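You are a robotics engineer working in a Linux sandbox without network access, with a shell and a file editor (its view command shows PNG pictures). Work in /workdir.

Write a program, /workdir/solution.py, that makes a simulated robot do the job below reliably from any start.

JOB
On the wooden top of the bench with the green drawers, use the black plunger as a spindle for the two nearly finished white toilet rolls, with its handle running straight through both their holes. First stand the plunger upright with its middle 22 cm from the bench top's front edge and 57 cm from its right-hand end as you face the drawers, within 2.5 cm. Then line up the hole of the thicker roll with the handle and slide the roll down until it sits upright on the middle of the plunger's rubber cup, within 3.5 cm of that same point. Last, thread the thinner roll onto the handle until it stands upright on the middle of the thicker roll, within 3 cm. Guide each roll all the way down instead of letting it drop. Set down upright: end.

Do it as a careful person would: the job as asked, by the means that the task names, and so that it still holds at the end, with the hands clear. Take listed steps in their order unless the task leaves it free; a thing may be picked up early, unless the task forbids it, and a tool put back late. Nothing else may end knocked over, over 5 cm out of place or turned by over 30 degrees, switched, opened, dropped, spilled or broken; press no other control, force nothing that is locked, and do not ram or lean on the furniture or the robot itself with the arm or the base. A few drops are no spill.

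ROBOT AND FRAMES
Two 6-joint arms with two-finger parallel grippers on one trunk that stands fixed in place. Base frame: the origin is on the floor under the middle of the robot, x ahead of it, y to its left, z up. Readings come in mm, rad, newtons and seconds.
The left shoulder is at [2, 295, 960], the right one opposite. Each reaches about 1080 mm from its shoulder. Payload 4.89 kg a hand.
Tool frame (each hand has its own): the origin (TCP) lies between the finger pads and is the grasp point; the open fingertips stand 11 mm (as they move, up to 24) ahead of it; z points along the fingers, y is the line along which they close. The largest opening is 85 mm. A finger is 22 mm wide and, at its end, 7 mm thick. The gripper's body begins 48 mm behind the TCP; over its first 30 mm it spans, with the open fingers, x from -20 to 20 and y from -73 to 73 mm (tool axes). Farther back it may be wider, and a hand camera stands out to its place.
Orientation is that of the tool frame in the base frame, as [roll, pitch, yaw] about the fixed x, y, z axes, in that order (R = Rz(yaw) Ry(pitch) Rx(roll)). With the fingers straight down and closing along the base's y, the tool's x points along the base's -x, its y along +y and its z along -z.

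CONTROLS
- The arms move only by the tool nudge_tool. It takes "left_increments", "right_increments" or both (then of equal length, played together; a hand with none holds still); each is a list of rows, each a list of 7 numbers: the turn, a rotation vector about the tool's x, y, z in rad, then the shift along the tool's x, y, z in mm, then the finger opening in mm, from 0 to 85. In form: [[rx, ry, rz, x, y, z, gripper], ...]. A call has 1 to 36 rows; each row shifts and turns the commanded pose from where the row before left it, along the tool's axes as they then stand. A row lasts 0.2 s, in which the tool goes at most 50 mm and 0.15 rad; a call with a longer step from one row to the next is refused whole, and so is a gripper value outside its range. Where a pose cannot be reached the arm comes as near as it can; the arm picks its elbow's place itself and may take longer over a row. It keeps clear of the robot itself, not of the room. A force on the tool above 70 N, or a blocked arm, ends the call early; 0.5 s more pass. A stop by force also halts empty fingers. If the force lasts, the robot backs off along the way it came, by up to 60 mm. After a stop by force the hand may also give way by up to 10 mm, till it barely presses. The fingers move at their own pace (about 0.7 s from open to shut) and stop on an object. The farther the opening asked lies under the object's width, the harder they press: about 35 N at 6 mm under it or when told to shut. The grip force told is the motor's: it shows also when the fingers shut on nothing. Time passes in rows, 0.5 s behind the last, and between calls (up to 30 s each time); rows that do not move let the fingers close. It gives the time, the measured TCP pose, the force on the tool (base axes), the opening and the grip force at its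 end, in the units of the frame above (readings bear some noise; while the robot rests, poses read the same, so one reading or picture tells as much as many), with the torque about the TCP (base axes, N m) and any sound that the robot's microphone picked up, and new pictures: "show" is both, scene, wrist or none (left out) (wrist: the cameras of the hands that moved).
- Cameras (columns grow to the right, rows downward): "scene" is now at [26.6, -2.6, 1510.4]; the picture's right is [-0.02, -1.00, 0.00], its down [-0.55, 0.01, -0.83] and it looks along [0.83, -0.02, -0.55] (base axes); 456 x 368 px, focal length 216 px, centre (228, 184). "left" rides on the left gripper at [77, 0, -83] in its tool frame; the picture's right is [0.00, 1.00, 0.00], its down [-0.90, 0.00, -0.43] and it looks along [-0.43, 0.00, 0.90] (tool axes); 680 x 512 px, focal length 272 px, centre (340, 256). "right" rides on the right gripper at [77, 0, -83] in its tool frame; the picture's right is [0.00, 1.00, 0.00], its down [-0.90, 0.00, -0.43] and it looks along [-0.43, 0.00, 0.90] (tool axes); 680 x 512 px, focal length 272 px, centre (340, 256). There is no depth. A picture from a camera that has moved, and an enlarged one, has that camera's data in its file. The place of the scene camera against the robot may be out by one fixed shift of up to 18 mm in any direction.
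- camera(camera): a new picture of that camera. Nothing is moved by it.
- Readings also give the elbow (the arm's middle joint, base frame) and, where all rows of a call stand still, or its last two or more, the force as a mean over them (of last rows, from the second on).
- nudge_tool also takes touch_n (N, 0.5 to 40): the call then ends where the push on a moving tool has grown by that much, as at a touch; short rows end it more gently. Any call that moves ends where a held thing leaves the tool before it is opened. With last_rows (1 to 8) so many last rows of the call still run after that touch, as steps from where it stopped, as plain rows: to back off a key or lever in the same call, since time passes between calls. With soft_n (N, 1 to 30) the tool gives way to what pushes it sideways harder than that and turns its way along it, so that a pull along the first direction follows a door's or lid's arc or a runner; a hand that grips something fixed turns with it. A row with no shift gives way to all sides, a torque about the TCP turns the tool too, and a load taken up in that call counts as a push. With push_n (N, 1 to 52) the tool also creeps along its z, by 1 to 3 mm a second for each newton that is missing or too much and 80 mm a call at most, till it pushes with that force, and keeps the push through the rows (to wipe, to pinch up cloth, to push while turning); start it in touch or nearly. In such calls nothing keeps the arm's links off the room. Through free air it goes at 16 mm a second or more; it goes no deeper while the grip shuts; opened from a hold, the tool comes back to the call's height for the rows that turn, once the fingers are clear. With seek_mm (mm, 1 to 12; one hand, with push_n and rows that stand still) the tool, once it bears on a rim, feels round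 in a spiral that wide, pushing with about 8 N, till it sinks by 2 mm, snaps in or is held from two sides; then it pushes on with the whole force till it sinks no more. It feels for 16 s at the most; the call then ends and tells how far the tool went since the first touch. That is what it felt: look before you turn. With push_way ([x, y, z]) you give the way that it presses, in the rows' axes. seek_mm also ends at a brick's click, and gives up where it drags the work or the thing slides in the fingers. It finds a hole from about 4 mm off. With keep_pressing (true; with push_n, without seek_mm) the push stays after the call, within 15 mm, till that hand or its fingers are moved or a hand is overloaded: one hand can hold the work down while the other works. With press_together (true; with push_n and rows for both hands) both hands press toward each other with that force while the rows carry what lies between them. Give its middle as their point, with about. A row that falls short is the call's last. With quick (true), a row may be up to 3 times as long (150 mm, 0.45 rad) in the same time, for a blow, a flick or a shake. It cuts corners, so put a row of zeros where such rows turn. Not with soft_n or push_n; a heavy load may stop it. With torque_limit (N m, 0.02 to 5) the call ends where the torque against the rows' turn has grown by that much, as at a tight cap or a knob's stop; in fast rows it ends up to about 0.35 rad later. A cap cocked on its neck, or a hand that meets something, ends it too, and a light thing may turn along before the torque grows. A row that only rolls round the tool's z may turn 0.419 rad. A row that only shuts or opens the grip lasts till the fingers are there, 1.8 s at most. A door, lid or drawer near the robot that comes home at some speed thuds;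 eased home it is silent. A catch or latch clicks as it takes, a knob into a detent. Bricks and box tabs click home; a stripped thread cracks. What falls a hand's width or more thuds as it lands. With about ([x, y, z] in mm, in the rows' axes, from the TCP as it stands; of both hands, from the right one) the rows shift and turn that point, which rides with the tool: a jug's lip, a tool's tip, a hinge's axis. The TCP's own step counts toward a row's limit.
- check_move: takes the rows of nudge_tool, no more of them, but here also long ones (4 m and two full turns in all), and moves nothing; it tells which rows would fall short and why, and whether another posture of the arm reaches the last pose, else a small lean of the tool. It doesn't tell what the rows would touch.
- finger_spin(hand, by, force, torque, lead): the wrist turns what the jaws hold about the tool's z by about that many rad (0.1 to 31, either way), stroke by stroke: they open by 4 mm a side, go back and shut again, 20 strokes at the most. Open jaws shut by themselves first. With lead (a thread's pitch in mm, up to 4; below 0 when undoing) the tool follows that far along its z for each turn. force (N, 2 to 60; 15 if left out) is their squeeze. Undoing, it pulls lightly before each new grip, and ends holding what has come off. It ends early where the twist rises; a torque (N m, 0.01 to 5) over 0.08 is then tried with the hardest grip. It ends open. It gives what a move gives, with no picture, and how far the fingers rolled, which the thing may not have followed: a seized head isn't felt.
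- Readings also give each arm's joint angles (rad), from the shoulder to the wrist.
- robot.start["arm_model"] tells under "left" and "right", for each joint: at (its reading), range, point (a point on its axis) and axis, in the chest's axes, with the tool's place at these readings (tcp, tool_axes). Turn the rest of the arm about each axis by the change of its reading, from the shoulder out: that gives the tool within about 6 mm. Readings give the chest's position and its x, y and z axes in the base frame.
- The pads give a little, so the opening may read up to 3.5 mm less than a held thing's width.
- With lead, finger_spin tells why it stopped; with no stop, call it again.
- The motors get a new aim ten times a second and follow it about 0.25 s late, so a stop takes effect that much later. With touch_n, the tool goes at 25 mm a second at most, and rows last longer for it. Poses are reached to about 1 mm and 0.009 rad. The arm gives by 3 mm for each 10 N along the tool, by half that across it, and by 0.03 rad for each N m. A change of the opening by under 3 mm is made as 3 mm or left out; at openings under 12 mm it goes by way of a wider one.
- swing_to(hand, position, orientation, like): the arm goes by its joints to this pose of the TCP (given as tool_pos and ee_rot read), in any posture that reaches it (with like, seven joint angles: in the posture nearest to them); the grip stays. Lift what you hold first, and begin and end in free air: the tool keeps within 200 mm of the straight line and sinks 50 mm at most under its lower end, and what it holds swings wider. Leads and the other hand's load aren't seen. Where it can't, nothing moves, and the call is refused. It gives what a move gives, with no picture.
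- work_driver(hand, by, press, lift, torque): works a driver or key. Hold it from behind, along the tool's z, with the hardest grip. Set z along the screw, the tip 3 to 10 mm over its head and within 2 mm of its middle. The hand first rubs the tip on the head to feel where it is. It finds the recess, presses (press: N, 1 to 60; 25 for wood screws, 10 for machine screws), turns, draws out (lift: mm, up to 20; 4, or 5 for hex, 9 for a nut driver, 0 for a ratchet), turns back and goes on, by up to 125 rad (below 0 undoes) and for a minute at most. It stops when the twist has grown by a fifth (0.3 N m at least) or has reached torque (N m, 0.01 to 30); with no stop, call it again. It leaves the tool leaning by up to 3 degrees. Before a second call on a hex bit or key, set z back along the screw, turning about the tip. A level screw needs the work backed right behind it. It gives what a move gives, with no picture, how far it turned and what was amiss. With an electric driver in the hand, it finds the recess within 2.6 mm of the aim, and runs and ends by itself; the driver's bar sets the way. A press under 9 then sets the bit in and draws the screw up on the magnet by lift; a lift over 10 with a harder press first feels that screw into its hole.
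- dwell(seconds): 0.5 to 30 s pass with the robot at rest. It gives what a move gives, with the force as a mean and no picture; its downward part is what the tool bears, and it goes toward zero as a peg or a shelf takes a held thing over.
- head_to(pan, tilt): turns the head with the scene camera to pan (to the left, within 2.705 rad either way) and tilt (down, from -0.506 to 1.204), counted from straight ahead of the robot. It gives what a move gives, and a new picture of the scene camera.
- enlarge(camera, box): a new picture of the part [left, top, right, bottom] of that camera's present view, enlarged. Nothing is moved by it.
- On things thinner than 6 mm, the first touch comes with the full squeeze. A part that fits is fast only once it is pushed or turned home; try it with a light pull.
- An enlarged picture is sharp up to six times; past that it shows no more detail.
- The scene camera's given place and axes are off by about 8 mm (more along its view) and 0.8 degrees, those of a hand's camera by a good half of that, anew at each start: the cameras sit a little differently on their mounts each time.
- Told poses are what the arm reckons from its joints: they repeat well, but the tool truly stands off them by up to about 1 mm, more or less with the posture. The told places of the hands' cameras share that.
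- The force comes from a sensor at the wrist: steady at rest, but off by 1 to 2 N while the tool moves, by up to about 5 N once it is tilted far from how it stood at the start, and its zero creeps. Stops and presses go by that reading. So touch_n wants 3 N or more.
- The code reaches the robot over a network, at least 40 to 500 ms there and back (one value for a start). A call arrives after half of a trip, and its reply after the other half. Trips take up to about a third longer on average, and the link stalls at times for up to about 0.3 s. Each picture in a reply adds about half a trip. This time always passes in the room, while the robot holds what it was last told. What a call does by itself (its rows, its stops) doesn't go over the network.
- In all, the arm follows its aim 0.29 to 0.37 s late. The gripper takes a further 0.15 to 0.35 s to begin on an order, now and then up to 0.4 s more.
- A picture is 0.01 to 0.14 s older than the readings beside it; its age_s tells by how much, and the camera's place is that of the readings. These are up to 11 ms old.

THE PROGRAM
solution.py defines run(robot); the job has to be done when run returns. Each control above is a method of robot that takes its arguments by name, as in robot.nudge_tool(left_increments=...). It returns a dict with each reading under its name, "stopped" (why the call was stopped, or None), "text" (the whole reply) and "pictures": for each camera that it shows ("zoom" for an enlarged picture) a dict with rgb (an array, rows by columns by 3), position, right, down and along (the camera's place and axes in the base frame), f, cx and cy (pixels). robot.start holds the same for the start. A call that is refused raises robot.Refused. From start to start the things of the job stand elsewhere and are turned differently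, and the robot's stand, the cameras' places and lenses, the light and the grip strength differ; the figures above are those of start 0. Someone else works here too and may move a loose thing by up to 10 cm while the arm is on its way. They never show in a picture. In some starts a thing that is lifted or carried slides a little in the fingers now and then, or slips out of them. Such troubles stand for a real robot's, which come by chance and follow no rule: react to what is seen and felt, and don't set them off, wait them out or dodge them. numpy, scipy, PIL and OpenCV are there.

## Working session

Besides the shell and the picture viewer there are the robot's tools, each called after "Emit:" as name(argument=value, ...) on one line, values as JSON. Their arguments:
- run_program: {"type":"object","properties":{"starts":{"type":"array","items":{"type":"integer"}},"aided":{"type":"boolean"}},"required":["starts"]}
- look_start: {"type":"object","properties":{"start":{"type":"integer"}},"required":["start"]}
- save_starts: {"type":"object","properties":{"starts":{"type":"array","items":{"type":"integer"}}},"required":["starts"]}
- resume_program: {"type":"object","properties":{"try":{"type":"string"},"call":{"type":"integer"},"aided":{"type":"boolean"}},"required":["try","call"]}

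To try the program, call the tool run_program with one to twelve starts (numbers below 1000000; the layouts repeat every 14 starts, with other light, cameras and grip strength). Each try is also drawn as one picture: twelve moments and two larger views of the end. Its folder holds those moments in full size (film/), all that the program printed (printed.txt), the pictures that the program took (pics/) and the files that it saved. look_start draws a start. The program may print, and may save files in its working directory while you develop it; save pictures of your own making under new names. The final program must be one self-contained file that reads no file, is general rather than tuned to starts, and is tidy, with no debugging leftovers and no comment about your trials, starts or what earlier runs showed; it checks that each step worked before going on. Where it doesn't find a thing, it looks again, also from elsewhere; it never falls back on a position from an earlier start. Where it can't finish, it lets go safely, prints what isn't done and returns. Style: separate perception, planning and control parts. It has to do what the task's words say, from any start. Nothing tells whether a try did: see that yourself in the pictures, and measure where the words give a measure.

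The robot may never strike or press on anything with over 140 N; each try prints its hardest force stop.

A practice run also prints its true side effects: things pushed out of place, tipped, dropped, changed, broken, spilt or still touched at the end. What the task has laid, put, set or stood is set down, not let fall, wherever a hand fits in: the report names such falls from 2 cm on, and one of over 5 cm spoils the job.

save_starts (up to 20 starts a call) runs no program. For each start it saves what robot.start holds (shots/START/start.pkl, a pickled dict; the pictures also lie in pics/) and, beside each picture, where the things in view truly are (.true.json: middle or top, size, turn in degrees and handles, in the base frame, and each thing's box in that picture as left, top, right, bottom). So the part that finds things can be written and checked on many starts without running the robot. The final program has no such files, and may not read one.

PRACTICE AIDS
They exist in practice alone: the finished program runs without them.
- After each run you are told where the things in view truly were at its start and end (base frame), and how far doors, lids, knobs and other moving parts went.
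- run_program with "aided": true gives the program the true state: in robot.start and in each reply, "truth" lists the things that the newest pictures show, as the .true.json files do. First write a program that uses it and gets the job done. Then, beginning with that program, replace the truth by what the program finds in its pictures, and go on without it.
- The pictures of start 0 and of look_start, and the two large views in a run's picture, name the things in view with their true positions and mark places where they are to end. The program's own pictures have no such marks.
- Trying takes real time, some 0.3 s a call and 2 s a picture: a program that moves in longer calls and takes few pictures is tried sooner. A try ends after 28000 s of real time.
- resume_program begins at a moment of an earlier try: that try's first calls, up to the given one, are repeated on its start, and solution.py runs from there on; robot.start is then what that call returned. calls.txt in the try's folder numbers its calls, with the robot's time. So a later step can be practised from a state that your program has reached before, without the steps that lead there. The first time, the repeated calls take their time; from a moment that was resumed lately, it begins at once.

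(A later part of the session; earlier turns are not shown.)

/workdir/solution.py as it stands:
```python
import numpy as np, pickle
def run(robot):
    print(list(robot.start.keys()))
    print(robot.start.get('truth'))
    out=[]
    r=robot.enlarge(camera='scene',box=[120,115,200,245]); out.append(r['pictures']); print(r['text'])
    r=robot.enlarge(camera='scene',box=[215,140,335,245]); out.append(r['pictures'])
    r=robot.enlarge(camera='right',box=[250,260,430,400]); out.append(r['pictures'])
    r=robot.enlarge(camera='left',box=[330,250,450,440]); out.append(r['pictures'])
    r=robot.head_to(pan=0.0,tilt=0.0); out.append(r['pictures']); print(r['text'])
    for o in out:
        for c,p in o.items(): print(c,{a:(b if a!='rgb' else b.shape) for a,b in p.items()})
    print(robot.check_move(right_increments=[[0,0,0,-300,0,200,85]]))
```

View /workdir/pics/m.png

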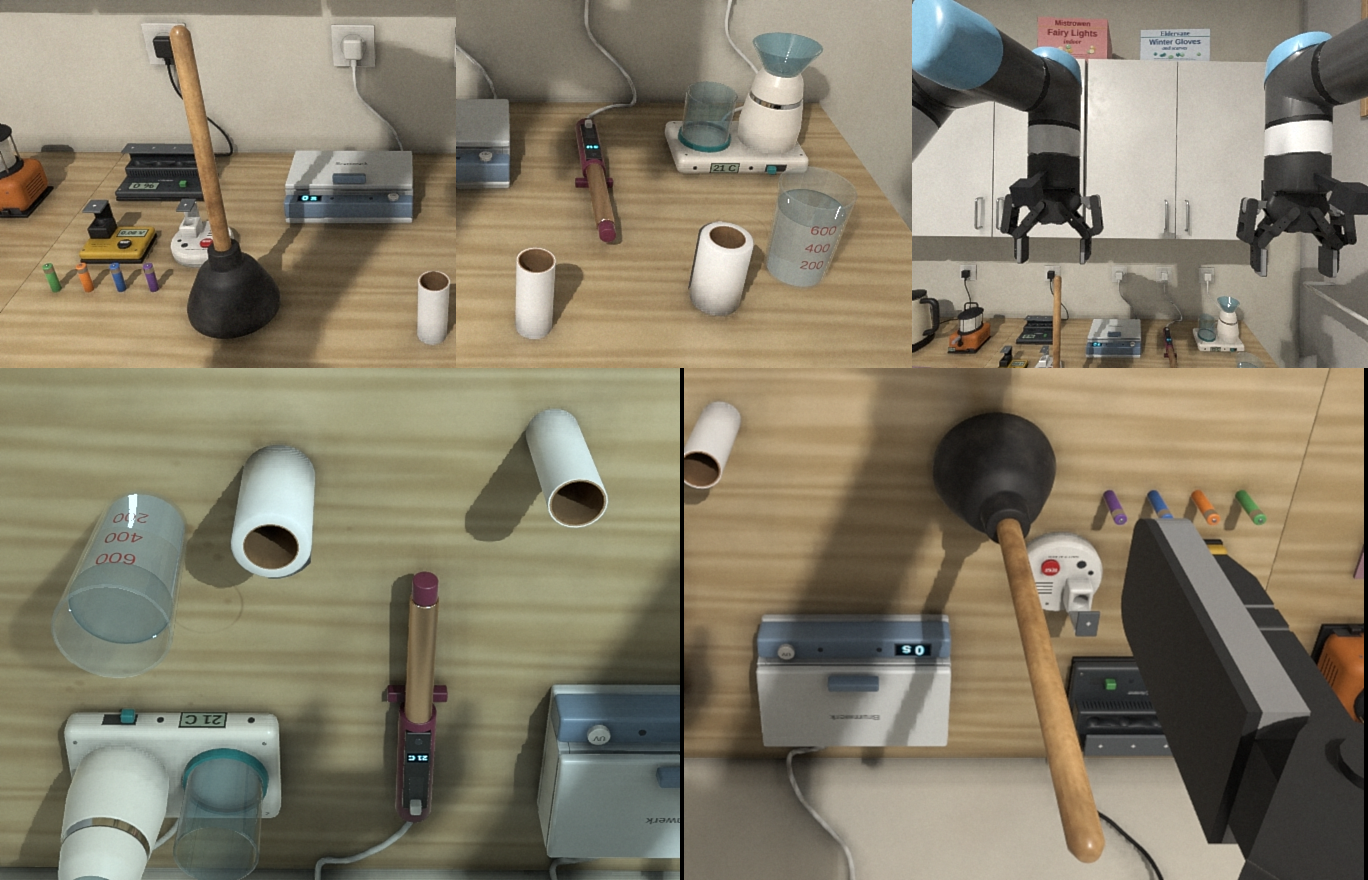

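```bash
mkdir -p /workdir/dev && cd /workdir/dev && cat > base0.py <<'E'
import math, pickle
import numpy as np
import cv2
from scipy.spatial.transform import Rotation

UP = np.array([0.0, 0.0, 1.0])
def unit(v):
    v = np.asarray(v, float); return v / np.linalg.norm(v)
def rot(v): return Rotation.from_rotvec(v).as_matrix()
def rotvec(R): return Rotation.from_matrix(R).as_rotvec()
def side_R(heading, dip):
    h, d = math.radians(heading), math.radians(dip)
    z = np.array([math.cos(h)*math.cos(d), math.sin(h)*math.cos(d), -math.sin(d)])
    y = np.array([-math.sin(h), math.cos(h), 0.0])
    return np.column_stack([np.cross(y, z), y, z])

class Hand:
    def __init__(s, robot, name, st):
        s.robot, s.name, s.st = robot, name, st; s.grip = 85.0
    @property
    def p(s): return np.array(s.st['r'][s.name + '_tool_pos'])
    @property
    def R(s): return Rotation.from_euler('xyz', s.st['r'][s.name + '_ee_rot']).as_matrix()
    @property
    def q(s): return np.array(s.st['r'][s.name + '_joint angles'])
    def call(s, rows, **kw):
        r = s.robot.nudge_tool(**{s.name + '_increments': [list(map(float, x)) for x in rows]}, **kw)
        s.st['r'] = r
        return r
    def move(s, p, R=None, step=40, turn=0.12, grip=None, **kw):
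        p = np.array(p, float); R = s.R if R is None else R
        if grip is not None: s.grip = grip
        p0, R0 = s.p, s.R
        w = rotvec(R0.T @ R)
        n = max(1, int(math.ceil(max(np.linalg.norm(p - p0) / step, np.linalg.norm(w) / turn))))
        rows = []
        for i in range(n):
            Ri = R0 @ rot(w * i / n)
            rows.append([*(w / n), *(Ri.T @ (p - p0) / n), s.grip])
        for i in range(0, n, 36):
            r = s.call(rows[i:i + 36], **kw)
            if r['stopped']: break
        print(s.name, 'move', np.round(p), 'err', np.round(s.p - p, 1), np.round(np.degrees(rotvec(s.R.T @ R)), 2), 'q', s.q, r['stopped'], 'F', r[s.name+'_ft_force'], 'gap', r[s.name+'_finger_gap'])
        return r
    def fingers(s, g, **kw):
        s.grip = g
        r = s.call([[0, 0, 0, 0, 0, 0, g]], **kw)
        print(s.name, 'fingers', g, r[s.name + '_finger_gap'], r[s.name + '_grasp_force'], r[s.name+'_ft_force'])
        return r
def truth(r):
    return {t['name']: t for t in r.get('truth', [])}
E
cat > e1.py <<'E'
def run(robot):
    st={'r':robot.start}
    L,Rr=Hand(robot,'left',st),Hand(robot,'right',st)
    Rr.move([500,-200,1200],side_R(0,32))
    L.move([480,200,1250],side_R(0,32))
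    robot.camera(camera='right'); robot.camera(camera='left')
    Rr.move([560,-200,1380],side_R(0,32))
    L.move([560,200,1380],side_R(0,32))
    robot.camera(camera='right'); robot.camera(camera='left')
    L.move([420,100,1250],side_R(-80,32))
    Rr.move([520,-200,1200],side_R(10,32))
    robot.camera(camera='left')
    robot.enlarge(camera='left',box=[200,160,440,340])
    Rr.fingers(58)
    robot.enlarge(camera='left',box=[200,160,440,340])
    r=robot.camera(camera='scene')
    print(st['r']['text'])
E
cat base0.py e1.py > ../solution.py
```

```text
(no output)
```

Emit:
run_program(starts=[0], aided=true)

```text
start 0: the program ran to its end; ended at 16 s after 15 calls; force stops 0; side effects: none; picture: runs/003_start0/film.png
truly, at the start (base frame, mm): plunger middle [721.0, 256.0, 1075.0], turned 92.0 degrees; care bench top [869.0, 600.0, 860.0], turned -90.0 degrees; toilet roll middle [706.0, -263.0, 909.0], turned 135.0 degrees; roll end middle [664.0, -40.0, 910.0], turned 138.0 degrees
truly, at the end (base frame, mm): plunger middle [721.0, 256.0, 1075.0], turned 92.0 degrees; care bench top [869.0, 600.0, 860.0], turned -90.0 degrees; toilet roll middle [706.0, -263.0, 909.0], turned 135.0 degrees; roll end middle [664.0, -40.0, 910.0], turned 138.0 degrees; water jug middle [760.0, -380.0, 925.0], turned -90.0 degrees
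right move [ 500. -200. 1200.] err [-0.7  0.3  0.5] [0.12 0.1  0.02] q [ 0.323 -0.33   0.     2.204  2.866  1.841  0.175] None F [-0.1, 0.3, 3.5] gap 85.1
left move [ 480.  200. 1250.] err [0.5 0.2 0.4] [-0.02 -0.07 -0.14] q [ 0.344 -0.403  0.     2.114  2.693  1.859  0.185] None F [0.7, 3.1, 5.1] gap 85.1
right move [ 560. -200. 1380.] err [ 0.8 -0.4  0. ] [-0.05 -0.25 -0.02] q [ 0.267 -0.237  0.     1.674  2.429  1.796  0.145] None F [0.5, 0.1, 2.3] gap 85.1
left move [ 560.  200. 1380.] err [-0.9  0.4  0.4] [-0.29  0.04  0.2 ] q [ 0.265 -0.243  0.     1.679  2.435  1.791  0.147] None F [0.8, 2.7, 5.1] gap 85.1
left move [ 420.  100. 1250.] err [ 0.8  0.  -0.6] [ 0.6   0.1  -0.04] q [-0.049 -0.419  0.     1.97   1.766  0.572 -1.323] None F [3.5, 2.4, 2.1] gap 85.1
right move [ 520. -200. 1200.] err [-0.5 -0.2  0.3] [0.03 0.16 0.  ] q [ 0.183 -0.337  0.     2.215  2.894  1.58   0.005] None F [0.5, 0.0, 2.8] gap 85.1
right fingers 58 58.5 0.1 [0.7, 0.2, 3.0]
time: 15.8
left_tool_pos: [420.8, 100.0, 1249.7]
left_ee_rot: [3.128, 1.011, 1.74]
left_ft_force: [3.9, 2.5, 2.4]
left_mean force: [3.95, 2.42, 2.16]
left_wrist_torque: [0.23, 0.33, -0.45]
left_finger_gap: 85.1
left_grasp_force: 0.0
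left_joint angles: [-0.049, -0.419, 0.0, 1.967, 1.763, 0.576, -1.325]
left_elbow: [-111.9, 405.1, 1348.1]
right_tool_pos: [519.4, -200.0, 1200.4]
right_ee_rot: [3.141, 1.012, -2.967]
right_ft_force: [0.7, 0.2, 3.0]
right_mean force: [0.78, 0.1, 3.06]
right_wrist_torque: [-0.1, 0.46, 0.0]
right_finger_gap: 58.5
right_grasp_force: 0.1
right_joint angles: [0.185, -0.337, 0.0, 2.213, 2.889, 1.58, 0.005]
right_elbow: [-79.0, -439.0, 1360.8]
right joints allow a turn about the tool's z of: [2.967, -2.967]
chest position: [0.1, 0.1, 959.8]
chest axes: [[1.0, 0.0, 0.0], [0.0, 1.0, 0.0], [0.0, 0.0, 1.0]]
head pan, tilt: [-0.023, 0.585]
```

```bash
cd /workdir; cat > dev/mont.py <<'E'
import sys,glob
from PIL import Image, ImageDraw
def mont(fs,out='/workdir/pics/m.png',cols=3,w=600):
    h=int(w*512/680); rows=(len(fs)+cols-1)//cols
    M=Image.new('RGB',(w*cols,h*rows))
    for i,f in enumerate(fs):
        im=Image.open(f).convert('RGB') if isinstance(f,str) else Image.fromarray(f)
        s=min(w/im.size[0],h/im.size[1]); im=im.resize((int(im.size[0]*s),int(im.size[1]*s)),Image.LANCZOS)
        if isinstance(f,str): ImageDraw.Draw(im).text((3,3),f.split('/')[-1],fill=(255,0,0))
        M.paste(im,(w*(i%cols),h*(i//cols)))
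    M.save(out)
if __name__=='__main__':
    mont(sys.argv[3:],cols=int(sys.argv[1]),w=int(sys.argv[2]))
E
python3 dev/mont.py 3 680 $(ls runs/003_start0/pics/*.png | grep -v /000_); ls runs/003_start0/pics/
```

```text
000_left.json
000_left.png
000_right.json
000_right.png
000_scene.json
000_scene.png
004_right.json
004_right.png
005_left.json
005_left.png
008_right.json
008_right.png
009_left.json
009_left.png
013_left.json
013_left.png
014_zoom.json
014_zoom.png
016_zoom.json
016_zoom.png
017_scene.json
017_scene.png
```

View /workdir/pics/m.png

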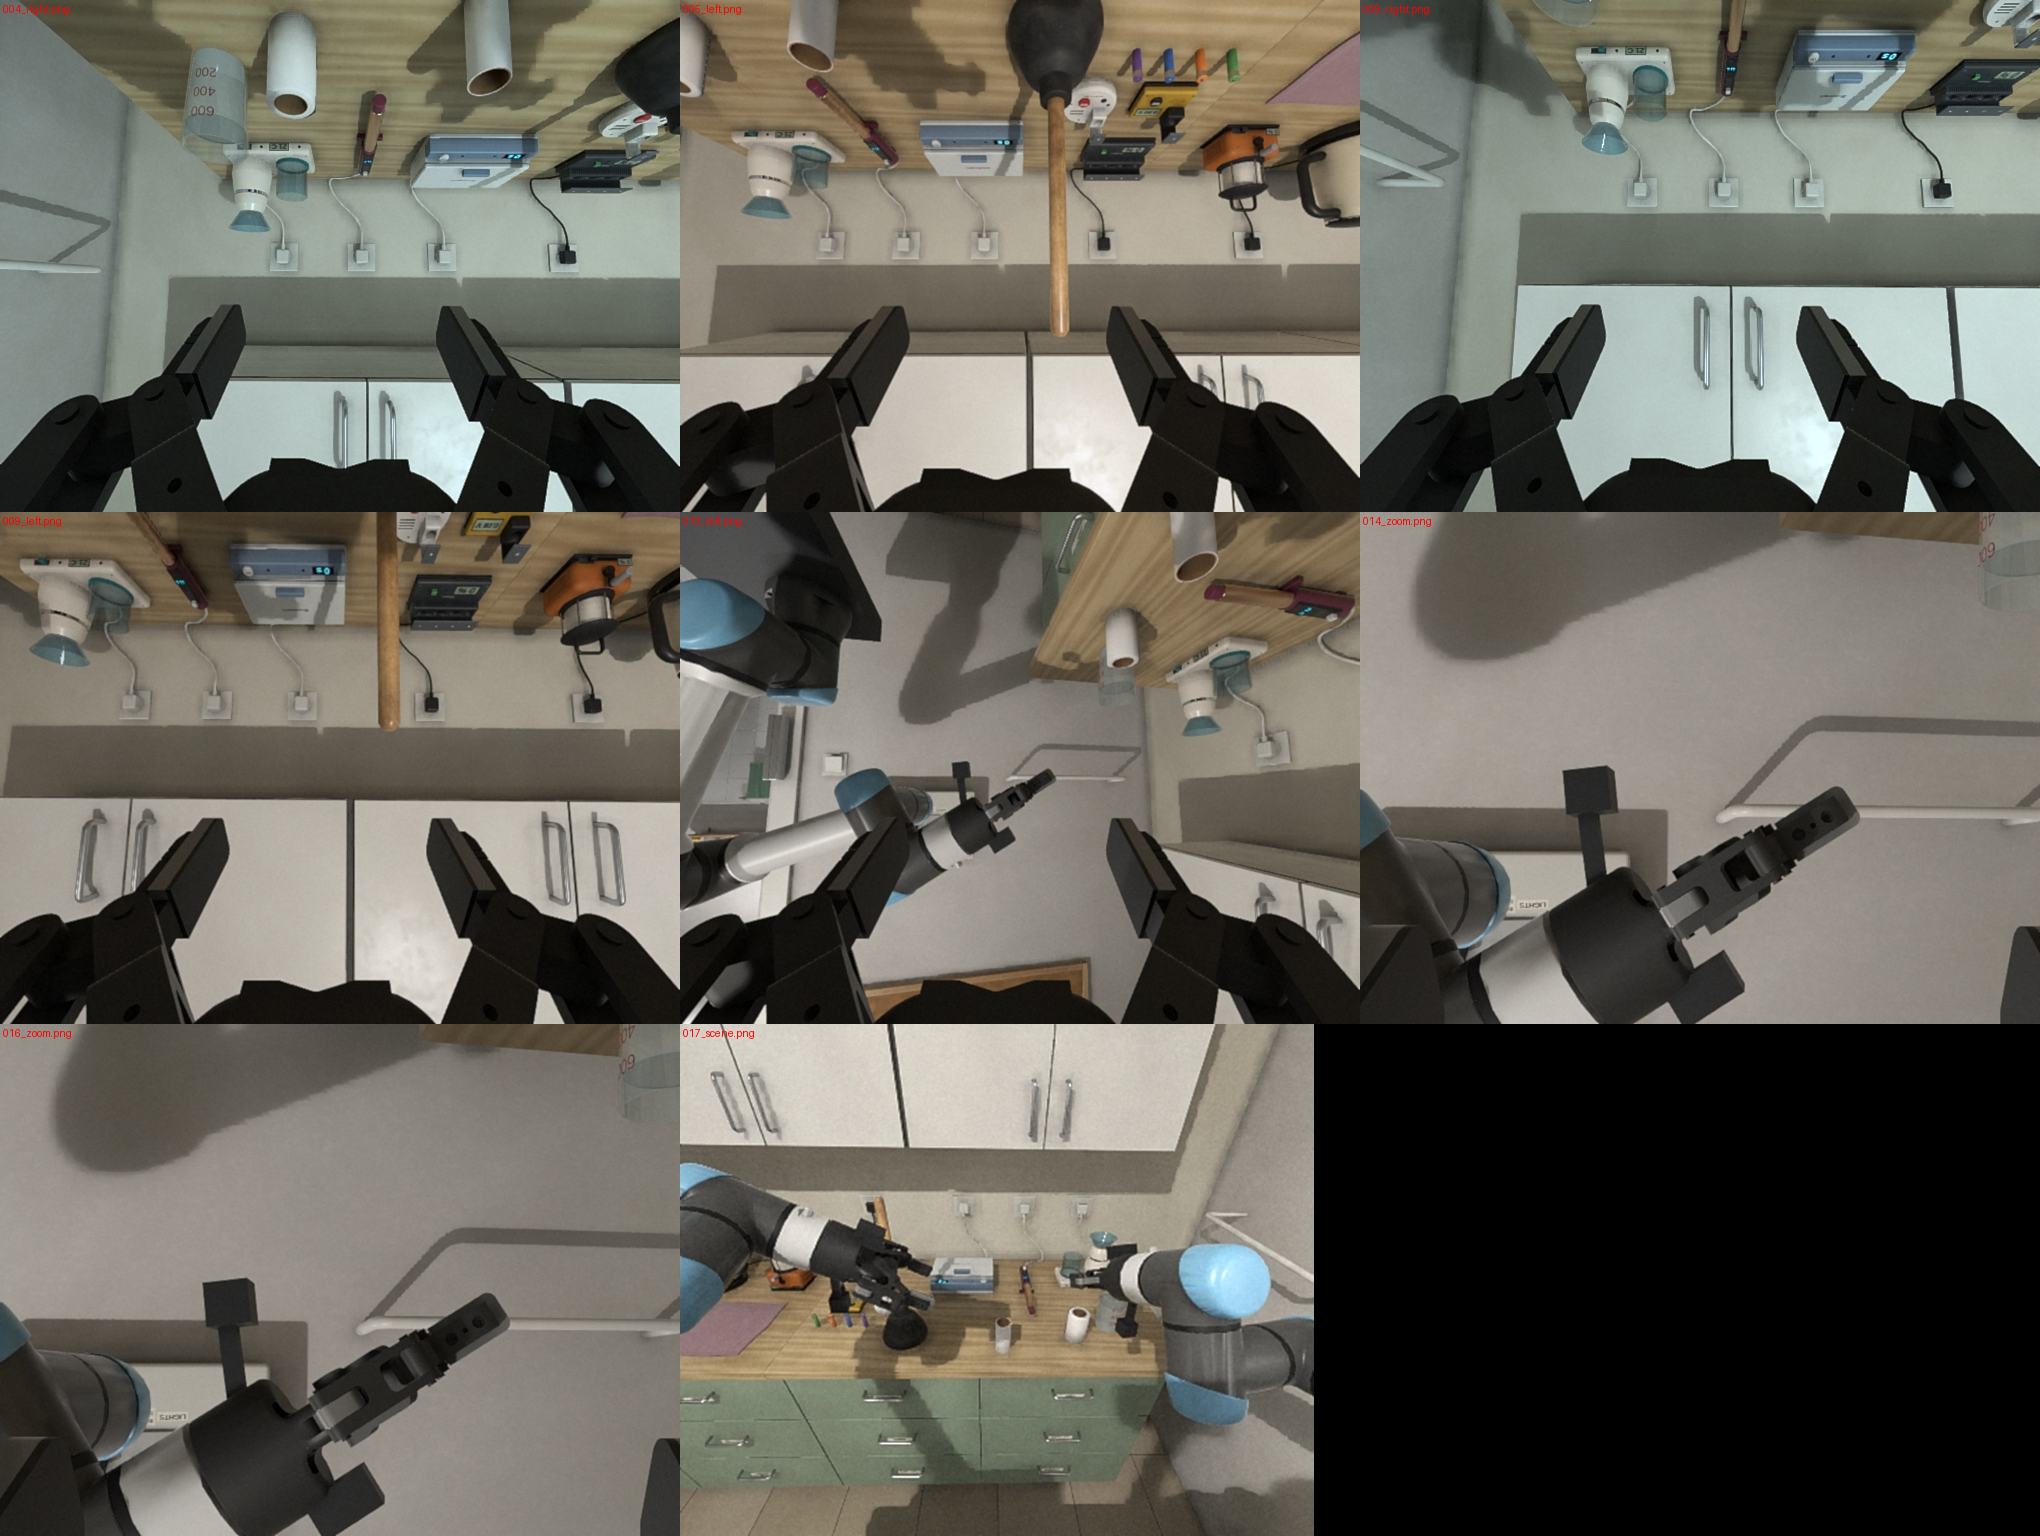

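```bash
cd /workdir; cat > dev/u.py <<'E'
import json,numpy as np,cv2
from PIL import Image
from scipy.spatial.transform import Rotation
def load(f):
    d=json.load(open(f.replace('.png','.json'))); d={k:(np.array(v) if isinstance(v,list) else v) for k,v in d.items()}
    d['rgb']=np.array(Image.open(f).convert('RGB')); return d
def ray(d,u,v): 
    r=d['along']+(u-d['cx'])/d['f']*d['right']+(v-d['cy'])/d['f']*d['down']; return r/np.linalg.norm(r)
def tri(obs):
    A=np.zeros((3,3));b=np.zeros(3)
    for d,u,v in obs:
        r=ray(d,u,v);P=np.eye(3)-np.outer(r,r);A+=P;b+=P@d['position']
    return np.linalg.solve(A,b)
def proj(d,X):
    X=np.asarray(X,float)-d['position'];z=X@d['along']
    return np.stack([d['cx']+d['f']*(X@d['right'])/z,d['cy']+d['f']*(X@d['down'])/z],-1)
E
python3 - <<'E'
import sys;sys.path.insert(0,'/workdir/dev')
from u import *
P='/workdir/runs/003_start0/pics/'
d=load(P+'014_zoom.png')
R=Rotation.from_euler('xyz',[3.141,1.012,-2.967]).as_matrix();p=np.array([519.4,-200,1200.4])
def tool(u,v,y=0):
    r=ray(d,u,v);t=((p+R[:,1]*y-d['position'])@R[:,1])/(r@R[:,1]);return np.round(R.T@(d['position']+t*r-p))
for n,u,v,y in [('cam',1563,770,12),('cam',1612,766,12),('cam',1615,812,12),('cam',1566,815,12),('box',1724,950,20),('box',1745,986,20),('box',1697,1020,20),('box',1690,972,20),('tip',1840,787,45),('tip',1860,822,45),('body',1625,867,0),('body',1693,975,0),('body',1547,915,0)]:
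    print(n,tool(u-1360,v-512,y))
a=load(P+'004_right.png');b=load(P+'008_right.png');c=load(P+'005_left.png');e=load(P+'009_left.png');s=load(P+'017_scene.png')
print('cup door gap',tri([(a,367,379),(b,1731-1360,286),(c,1222-680,355),(e,569,801-512)]))
print('cup door gap2',tri([(a,566,381),(b,1950-1360,287),(c,1030-680,355),(e,351,800-512)]))
print('socket',tri([(a,566,257),(b,1941-1360,189),(c,1103-680,243),(e,432,703-512)]))
print('handle',tri([(b,1706-1360,302),(e,620,815-512)]))
E
```

```text
cam [ 103.   12. -110.]
cam [ 91.  12. -86.]
cam [ 69.  12. -98.]
cam [  81.   12. -121.]
box [-24.  20. -87.]
box [-45.  20. -87.]
box [ -46.   20. -117.]
box [ -24.   20. -107.]
tip [14. 45.  6.]
tip [-6. 45.  5.]
body [  42.    0. -110.]
body [ -27.    0. -109.]
body [  42.    0. -159.]
cup door gap [  24.0192675  -179.62444951 1232.59895111]
cup door gap2 [ 913.72802258  219.36484535 1356.99714496]
socket [1157.03033573  444.92224605 1097.39982307]
handle [  42.89899821 -208.46671265 1336.83926607]
```

```bash
cd /workdir; python3 - <<'E'
import sys;sys.path.insert(0,'/workdir/dev')
from u import *
P='/workdir/runs/003_start0/pics/'
a=load(P+'004_right.png');b=load(P+'008_right.png');c=load(P+'005_left.png');e=load(P+'009_left.png');s=load(P+'017_scene.png')
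print('cup door gap',tri([(a,367,379),(b,1731-1360,286),(e,131,799-512)]))
print('cup door gap2',tri([(a,566,381),(b,1950-1360,287),(c,1030-680,355),(e,351,800-512)]))
print('socket',tri([(a,566,257),(b,1941-1360,189),(c,1103-680,243),(e,432,703-512)]))
print('handle bar bottom',tri([(b,1706-1360,302),(e,90,822-512)]))
# lens check against truth: top centres in start pictures
import pickle
for st in range(0,14,1):
    D=pickle.load(open(f'shots/{st}/start.pkl','rb'))
E
python3 dev/mont.py 3 680 shots/{1,5,7,8,10,13}/pics/000_right.png
```

```text
cup door gap [ 911.29965933 -150.35837919 1354.66385637]
cup door gap2 [ 913.72802258  219.36484535 1356.99714496]
socket [1157.03033573  444.92224605 1097.39982307]
handle bar bottom [ 879.26563517 -190.94277348 1388.67907278]
```

View /workdir/pics/m.png

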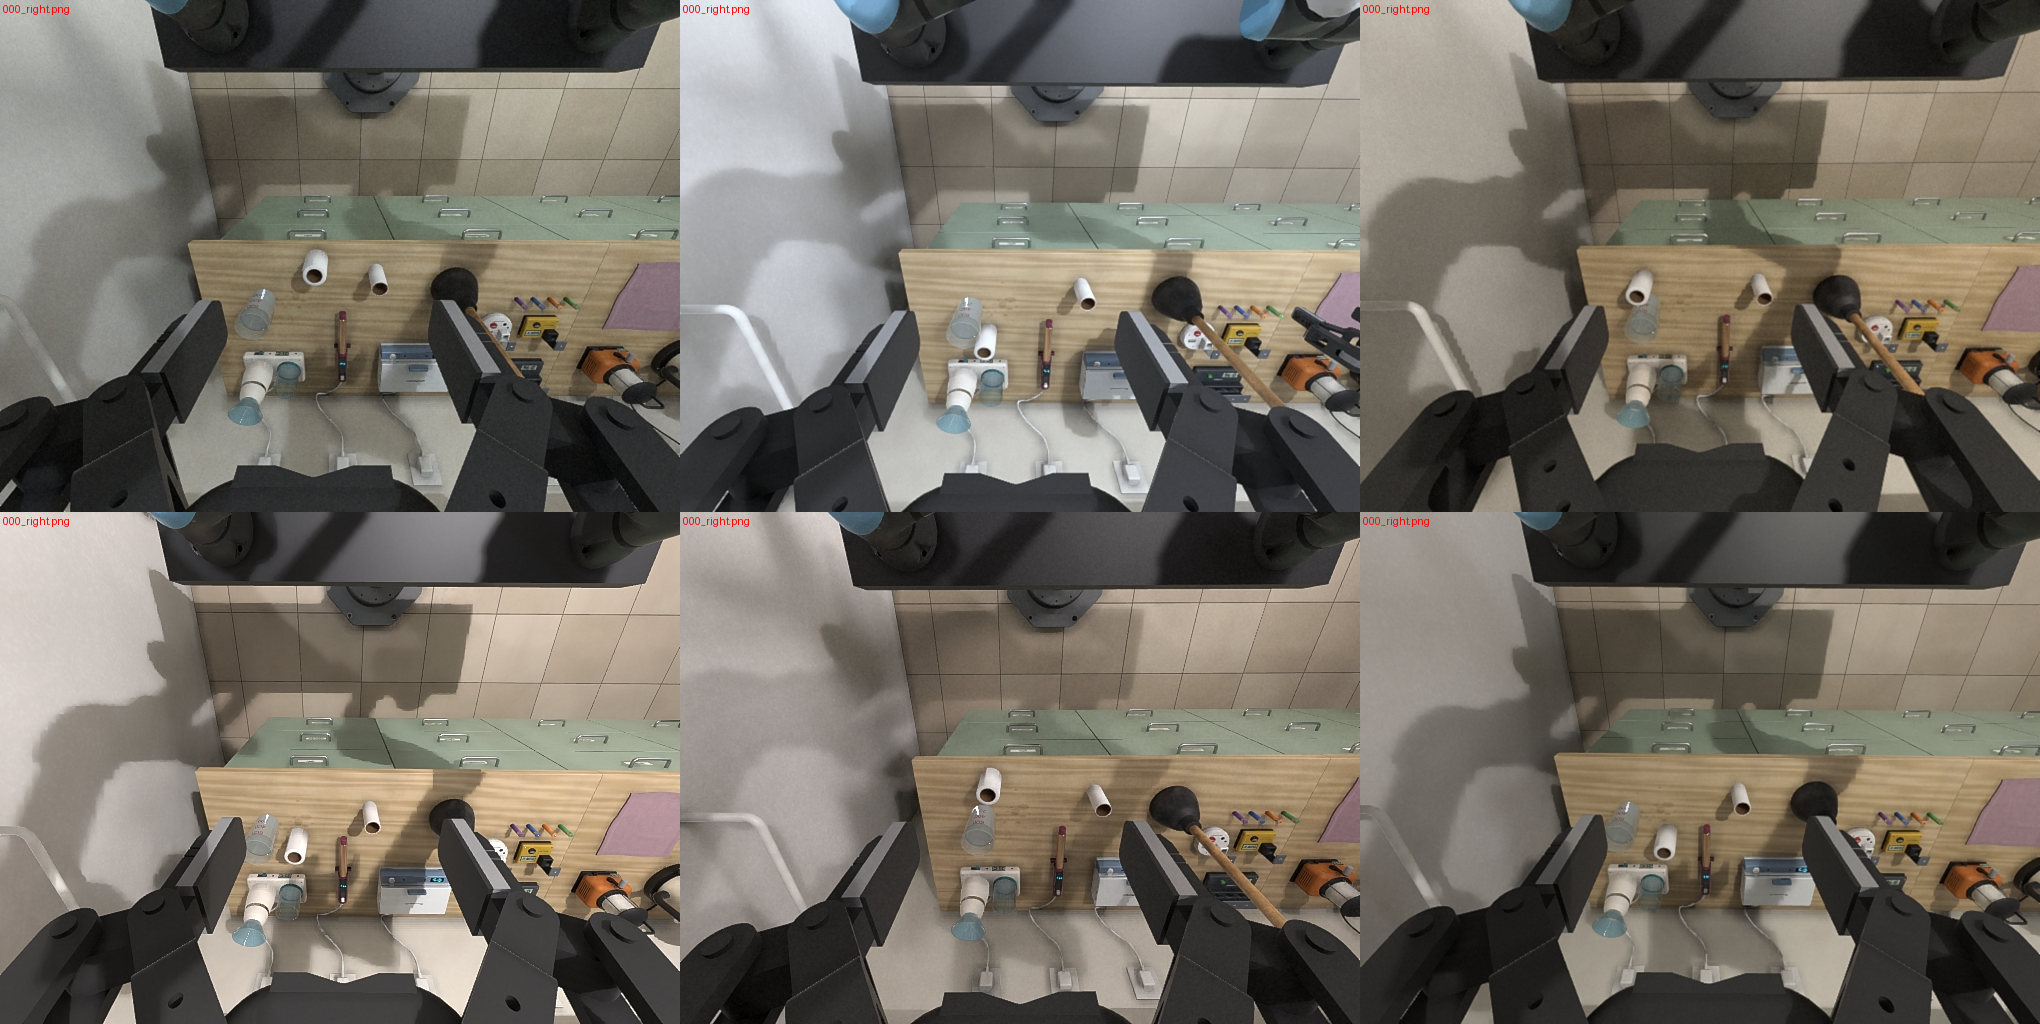

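```bash
cd /workdir/dev; cat > e2.py <<'E'
def show(r,tag=''):
    print(tag,{k:(t.get('centre'),t.get('tilt')) for k,t in truth(r).items() if k in('plunger','toilet roll','roll end')})
def run(robot):
    st={'r':robot.start}
    L,Rr=Hand(robot,'left',st),Hand(robot,'right',st)
    T=truth(robot.start)
    b=T['care bench']['top']; goal=np.array([b[0]-69,b[1]-600,860.])
    Rr.move([480,-250,1200],side_R(0,30))
    P=np.array(T['plunger']['centre']); 
    Rg=side_R(-15,30); f=unit([Rg[0,2],Rg[1,2],0])
    g=np.array([P[0],P[1],1150.])
    L.move(g-f*130,Rg); robot.camera(camera='left')
    L.move(g,Rg,step=20); robot.camera(camera='left')
    L.fingers(10,show='wrist')
    L.move(g+UP*30,Rg,step=10)
    L.move([goal[0],goal[1],1180],Rg,step=20)
    show(robot.camera(camera='scene'),'carried')
    r=L.move([goal[0],goal[1],1143],Rg,step=4,touch_n=4); print(r['text'][:300])
    L.fingers(85)
    L.move(L.p-f*150,Rg); show(robot.camera(camera='left'),'plunger set')
    L.move([620,230,1060],side_R(-55,30))
    robot.camera(camera='left'); robot.enlarge(camera='left',box=[240,200,440,420])
    for name,w in (('toilet roll',60),('roll end',43)):
        T=truth(robot.camera(camera='scene'))
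        P=np.array(T[name]['centre']); top=np.array(T['plunger']['centre'])
        Rg=side_R(10,30); f=unit([Rg[0,2],Rg[1,2],0])
        g=np.array([P[0],P[1],928.])
        Rr.move(g-f*110+UP*90,Rg); robot.camera(camera='right')
        Rr.move(g-f*70+UP*10,Rg); robot.camera(camera='right')
        Rr.move(g,Rg,step=20); robot.camera(camera='right')
        Rr.fingers(w+4); Rr.fingers(w-1); Rr.fingers(w-4,show='wrist')
        Rr.move(g+UP*100,Rg,step=20)
        Rg=side_R(25,30); f=unit([Rg[0,2],Rg[1,2],0])
        a=np.array([top[0],top[1],1290+68+20.])
        Rr.move(a-f*100,Rg,step=25); show(robot.camera(camera='right'),'high')
        Rr.move(a,Rg,step=20); robot.camera(camera='right'); show(robot.camera(camera='scene'),'above')
        Rr.move(a-UP*140,Rg,step=5,touch_n=4); robot.camera(camera='right')
        Rr.move([a[0],a[1],1070 if w==60 else 1170],Rg,step=15); robot.camera(camera='right')
        r=Rr.move([a[0],a[1],980 if w==60 else 1080],Rg,step=3,touch_n=4); print(r['text'][:300])
        robot.camera(camera='right');robot.enlarge(camera='left',box=[240,200,440,420])
        show(robot.camera(camera='scene'),'seated')
        Rr.fingers(85)
        Rr.move(Rr.p-f*120+UP*30,Rg,step=20); show(robot.camera(camera='right'),'released')
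        robot.enlarge(camera='left',box=[240,200,440,420])
        Rr.move([500,-200,1100],side_R(10,30))
E
cat base0.py e2.py > ../solution.py
```

```text
(no output)
```

Emit:
run_program(starts=[0], aided=true)

```text
start 0: the program ran to its end; ended at 102 s after 74 calls; force stops 0; side effects: none; picture: runs/004_start0/film.png
truly, at the start (base frame, mm): plunger middle [721.0, 256.0, 1075.0], turned 92.0 degrees; care bench top [869.0, 600.0, 860.0], turned -90.0 degrees; toilet roll middle [706.0, -263.0, 909.0], turned 135.0 degrees; roll end middle [664.0, -40.0, 910.0], turned 138.0 degrees
truly, at the end (base frame, mm): plunger middle [801.0, -1.0, 1075.0], turned 92.0 degrees; toilet roll middle [802.0, -2.0, 1025.0], turned 151.0 degrees; roll end middle [666.0, -40.0, 910.0], turned 138.0 degrees; battery middle [760.0, 390.0, 885.0], turned 180.0 degrees; water alarm test button middle [840.0, 326.0, 889.0], slid to -0.0 (shut 0.0, open 3.0); battery middle [760.0, 440.0, 885.0], turned 180.0 degrees; water alarm cover middle [876.0, 360.0, 940.0], turned to -0.0 degrees (shut 0.0, open 110.0); water alarm middle [860.0, 340.0, 899.0], turned -90.0 degrees; battery middle [760.0, 490.0, 885.0], turned 180.0 degrees; battery tester test button middle [840.0, 460.0, 887.0], slid to -0.0 (shut 0.0, open 3.0); water jug middle [760.0, -380.0, 925.0], turned -90.0 degrees; battery middle [760.0, 540.0, 885.0], turned 180.0 degrees; battery tester middle [859.0, 480.0, 898.0], turned -90.0 degrees; battery tester cover middle [876.0, 508.0, 938.0], turned to -0.0 degrees (shut 0.0, open 110.0); sanitiser box start button middle [950.0, 20.0, 908.0], slid to -0.0 (shut 0.0, open 3.0); sanitiser box middle [1015.0, 100.0,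 886.0], turned -90.0 degrees
truly, parts that move: water alarm cover turns from 0 (shut) to 110 (open) degrees: -0 at the start, -0 to -0 on the way, -0 at the end; water alarm test button slides from 0 (shut) to 3 (open) mm: -0 at the start, -0 to -0 on the way, -0 at the end; battery tester test button slides from 0 (shut) to 3 (open) mm: -0 at the start, -0 to -0 on the way, -0 at the end; battery tester cover turns from 0 (shut) to 110 (open) degrees: -0 at the start, -0 to -0 on the way, -0 at the end; sanitiser box start button slides from 0 (shut) to 3 (open) mm: -0 at the start, -0 to -0 on the way, -0 at the end; sanitiser box lid turns from 0 (shut) to 105 (open) degrees: -0 at the start, -0 to -0 on the way, -0 at the end; curling wand switch slides from 0 (shut) to 26 (open) mm: 0 at the start, 0 to 0 on the way, 0 at the end; gifts drawer slides from 0 (shut) to 350 (open) mm: 0 at the start, 0 to 0 on the way, 0 at the end
t fingers 42 42.6 0.0 [0.9, 0.2, 2.4]
right fingers 39 40.7 4.5 [0.8, 0.3, 2.4]
right move [ 664.  -40. 1028.] err [  0.2  -0.3 -24.4] [ 0.23  0.28 -0.28] q [0.454 0.492 0.    1.939 3.466 1.812 0.147] stopped in row 5 (right hand): the held thing left the tool; the commanded pose is now the measured one F [1.2, 0.4, 2.3] gap 39.5
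right move [ 710.  -43. 1378.] err [ 0.1 -0.4  0.3] [ 0.    0.1  -0.25] q [ 0.309  0.202  0.     1.276  2.525  1.461 -0.059] None F [1.4, 0.2, 2.3] gap 39.5
high {'plunger': ([801.0, -1.0, 1075.0], 0), 'toilet roll': ([802.0, -2.0, 1025.0], 0), 'roll end': ([666.0, -40.0, 910.0], 0)}
right move [ 8.010e+02 -1.000e+00  1.378e+03] err [-0.1  0.3 -0.6] [-0.13 -0.01 -0.19] q [ 0.332  0.471  0.     0.911  2.428  1.482 -0.049] None F [1.6, -0.1, 2.9] gap 39.5
above {'plunger': ([801.0, -1.0, 1075.0], 0), 'toilet roll': ([802.0, -2.0, 1025.0], 0), 'roll end': ([666.0, -40.0, 910.0], 0)}
right move [ 8.010e+02 -1.000e+00  1.238e+03] err [0.3 0.4 0.3] [-0.3  -0.07  0.21] q [ 0.332  0.469  0.     1.269  2.782  1.487 -0.056] None F [1.5, 0.2, 3.2] gap 39.5
right move [ 8.01e+02 -1.00e+00  1.17e+03] err [ 0.  -0.6 -0.4] [ 0.04 -0.12  0.44] q [ 0.328  0.508  0.     1.391  2.943  1.477 -0.061] None F [1.9, 0.5, 3.0] gap 39.5
right move [ 8.01e+02 -1.00e+00  1.08e+03] err [-0.2 -0.6 13.1] [0.25 0.5  0.09] q [ 0.328  0.583  0.     1.492  3.126  1.471 -0.056] stopped in row 28 (right hand): the force on the tool changed by as much as was asked; the commanded pose now lies on the row's line, as far along as the tool got F [1.5, 0.5, 3.0] gap 39.5
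time: 95.1
left_tool_pos: [619.8, 229.5, 1060.2]
left_ee_rot: [3.141, 1.046, 2.18]
left_ft_force: [3.4, 3.4, 4.5]
left_wrist_torque: [0.36, 0.54, -0.48]
left_finger_gap: 85.1
left_grasp_force: 0.0
left_joint angles: [-0.267, 0.077, 0.0, 2.192, 2.794, 0.62, -0.953]
left_elbow: [94.1, 421.9, 1384.0]
r
seated {'plunger': ([801.0, -1.0, 1075.0], 0), 'toilet roll': ([802.0, -2.0, 1025.0], 0), 'roll end': ([666.0, -40.0, 910.0], 0)}
right fingers 85 85.1 0.1 [1.3, 0.4, 3.0]
right move [ 692.  -52. 1123.] err [ 0.2 -0.4 -0.2] [-0.32 -0.01  0.04] q [ 0.305  0.295  0.     1.838  3.176  1.463 -0.066] None F [1.8, 0.3, 2.5] gap 85.1
released {'plunger': ([801.0, -1.0, 1075.0], 0), 'toilet roll': ([802.0, -2.0, 1025.0], 0), 'roll end': ([666.0, -40.0, 910.0], 0)}
right move [ 500. -200. 1100.] err [-0.5  0.9  0.1] [ 0.38 -0.01  0.  ] q [ 0.195 -0.227  0.     2.456  3.276  1.581  0.01 ] None F [0.7, 0.4, 2.7] gap 85.1
```

```bash
cd /workdir; grep -E "fingers|stopped|carried|set|high|above|seated|released" runs/004_start0/printed.txt | cut -c1-260; ls runs/004_start0/pics/*.png | xargs -n1 basename | tr '\n' ' '; python3 dev/mont.py 4 480 $(ls runs/004_start0/pics/*.png | grep -v /000_ | grep -v scene| head -24)
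```

```text
left fingers 10 18.2 29.9 [1.0, 2.2, 5.5]
carried {'plunger': ([801.0, -1.0, 1105.0], 0), 'toilet roll': ([706.0, -263.0, 909.0], 0), 'roll end': ([664.0, -40.0, 910.0], 0)}
left move [ 800.    0. 1143.] err [ 0.3 -0.1  7.3] [-0.11  0.22 -0.05] q [0.389 0.543 0.    1.391 2.983 1.681 0.063] stopped in row 10 (left hand): the force on the tool changed by as much as was asked; the commanded pose now lies on the row's line, as far alo
left fingers 85 85.1 0.0 [2.1, 3.3, 5.4]
plunger set {'plunger': ([801.0, -1.0, 1075.0], 0), 'toilet roll': ([706.0, -263.0, 909.0], 0), 'roll end': ([664.0, -40.0, 910.0], 0)}
right fingers 64 64.2 0.1 [0.5, -0.1, 2.5]
right fingers 59 59.3 0.2 [0.9, -0.3, 2.8]
right fingers 56 56.6 1.4 [0.4, -0.1, 2.3]
high {'plunger': ([801.0, -1.0, 1075.0], 0), 'toilet roll': ([711.0, -42.0, 1359.0], 0), 'roll end': ([664.0, -40.0, 910.0], 0)}
above {'plunger': ([801.0, -1.0, 1075.0], 0), 'toilet roll': ([802.0, -2.0, 1360.0], 0), 'roll end': ([664.0, -40.0, 910.0], 0)}
right move [801.  -1. 980.] err [ 0.2 -1.1 59.5] [-0.02 -0.07  0.21] q [ 0.328  0.648  0.     1.532  3.224  1.478 -0.058] stopped in row 13 (right hand): the force on the tool changed by as much as was asked; the commanded pose now lies on the row's line, as f
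seated {'plunger': ([801.0, -1.0, 1075.0], 0), 'toilet roll': ([802.0, -2.0, 1028.0], 0), 'roll end': ([664.0, -40.0, 910.0], 0)}
right fingers 85 85.1 0.1 [2.0, 0.6, 2.8]
released {'plunger': ([801.0, -1.0, 1075.0], 0), 'toilet roll': ([802.0, -2.0, 1025.0], 0), 'roll end': ([664.0, -40.0, 910.0], 0)}
right fingers 47 47.1 0.1 [0.5, 0.4, 2.7]
right fingers 42 42.6 0.0 [0.9, 0.2, 2.4]
right fingers 39 40.7 4.5 [0.8, 0.3, 2.4]
right move [ 664.  -40. 1028.] err [  0.2  -0.3 -24.4] [ 0.23  0.28 -0.28] q [0.454 0.492 0.    1.939 3.466 1.812 0.147] stopped in row 5 (right hand): the held thing left the tool; the commanded pose is now the measured one F [1.2, 0.4, 2.3] gap 39.5
high {'plunger': ([801.0, -1.0, 1075.0], 0), 'toilet roll': ([802.0, -2.0, 1025.0], 0), 'roll end': ([666.0, -40.0, 910.0], 0)}
above {'plunger': ([801.0, -1.0, 1075.0], 0), 'toilet roll': ([802.0, -2.0, 1025.0], 0), 'roll end': ([666.0, -40.0, 910.0], 0)}
right move [ 8.01e+02 -1.00e+00  1.08e+03] err [-0.2 -0.6 13.1] [0.25 0.5  0.09] q [ 0.328  0.583  0.     1.492  3.126  1.471 -0.056] stopped in row 28 (right hand): the force on the tool changed by as much as was asked; the commanded pose now lies on the row'
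seated {'plunger': ([801.0, -1.0, 1075.0], 0), 'toilet roll': ([802.0, -2.0, 1025.0], 0), 'roll end': ([666.0, -40.0, 910.0], 0)}
right fingers 85 85.1 0.1 [1.3, 0.4, 3.0]
released {'plunger': ([801.0, -1.0, 1075.0], 0), 'toilet roll': ([802.0, -2.0, 1025.0], 0), 'roll end': ([666.0, -40.0, 910.0], 0)}
000_left.png 000_right.png 000_scene.png 004_left.png 006_left.png 007_left.png 011_scene.png 016_left.png 018_left.png 019_zoom.png 020_scene.png 022_right.png 024_right.png 027_right.png 030_right.png 034_right.png 037_right.png 038_scene.png 041_right.png 043_right.png 046_right.png 047_zoom.png 048_scene.png 051_right.png 052_zoom.png 055_scene.png 057_right.png 059_right.png 062_right.png 065_right.png 069_right.png 072_right.png 073_scene.png 076_right.png 078_right.png 081_right.png 082_zoom.png 083_scene.png 086_right.png 087_zoom.png 
```

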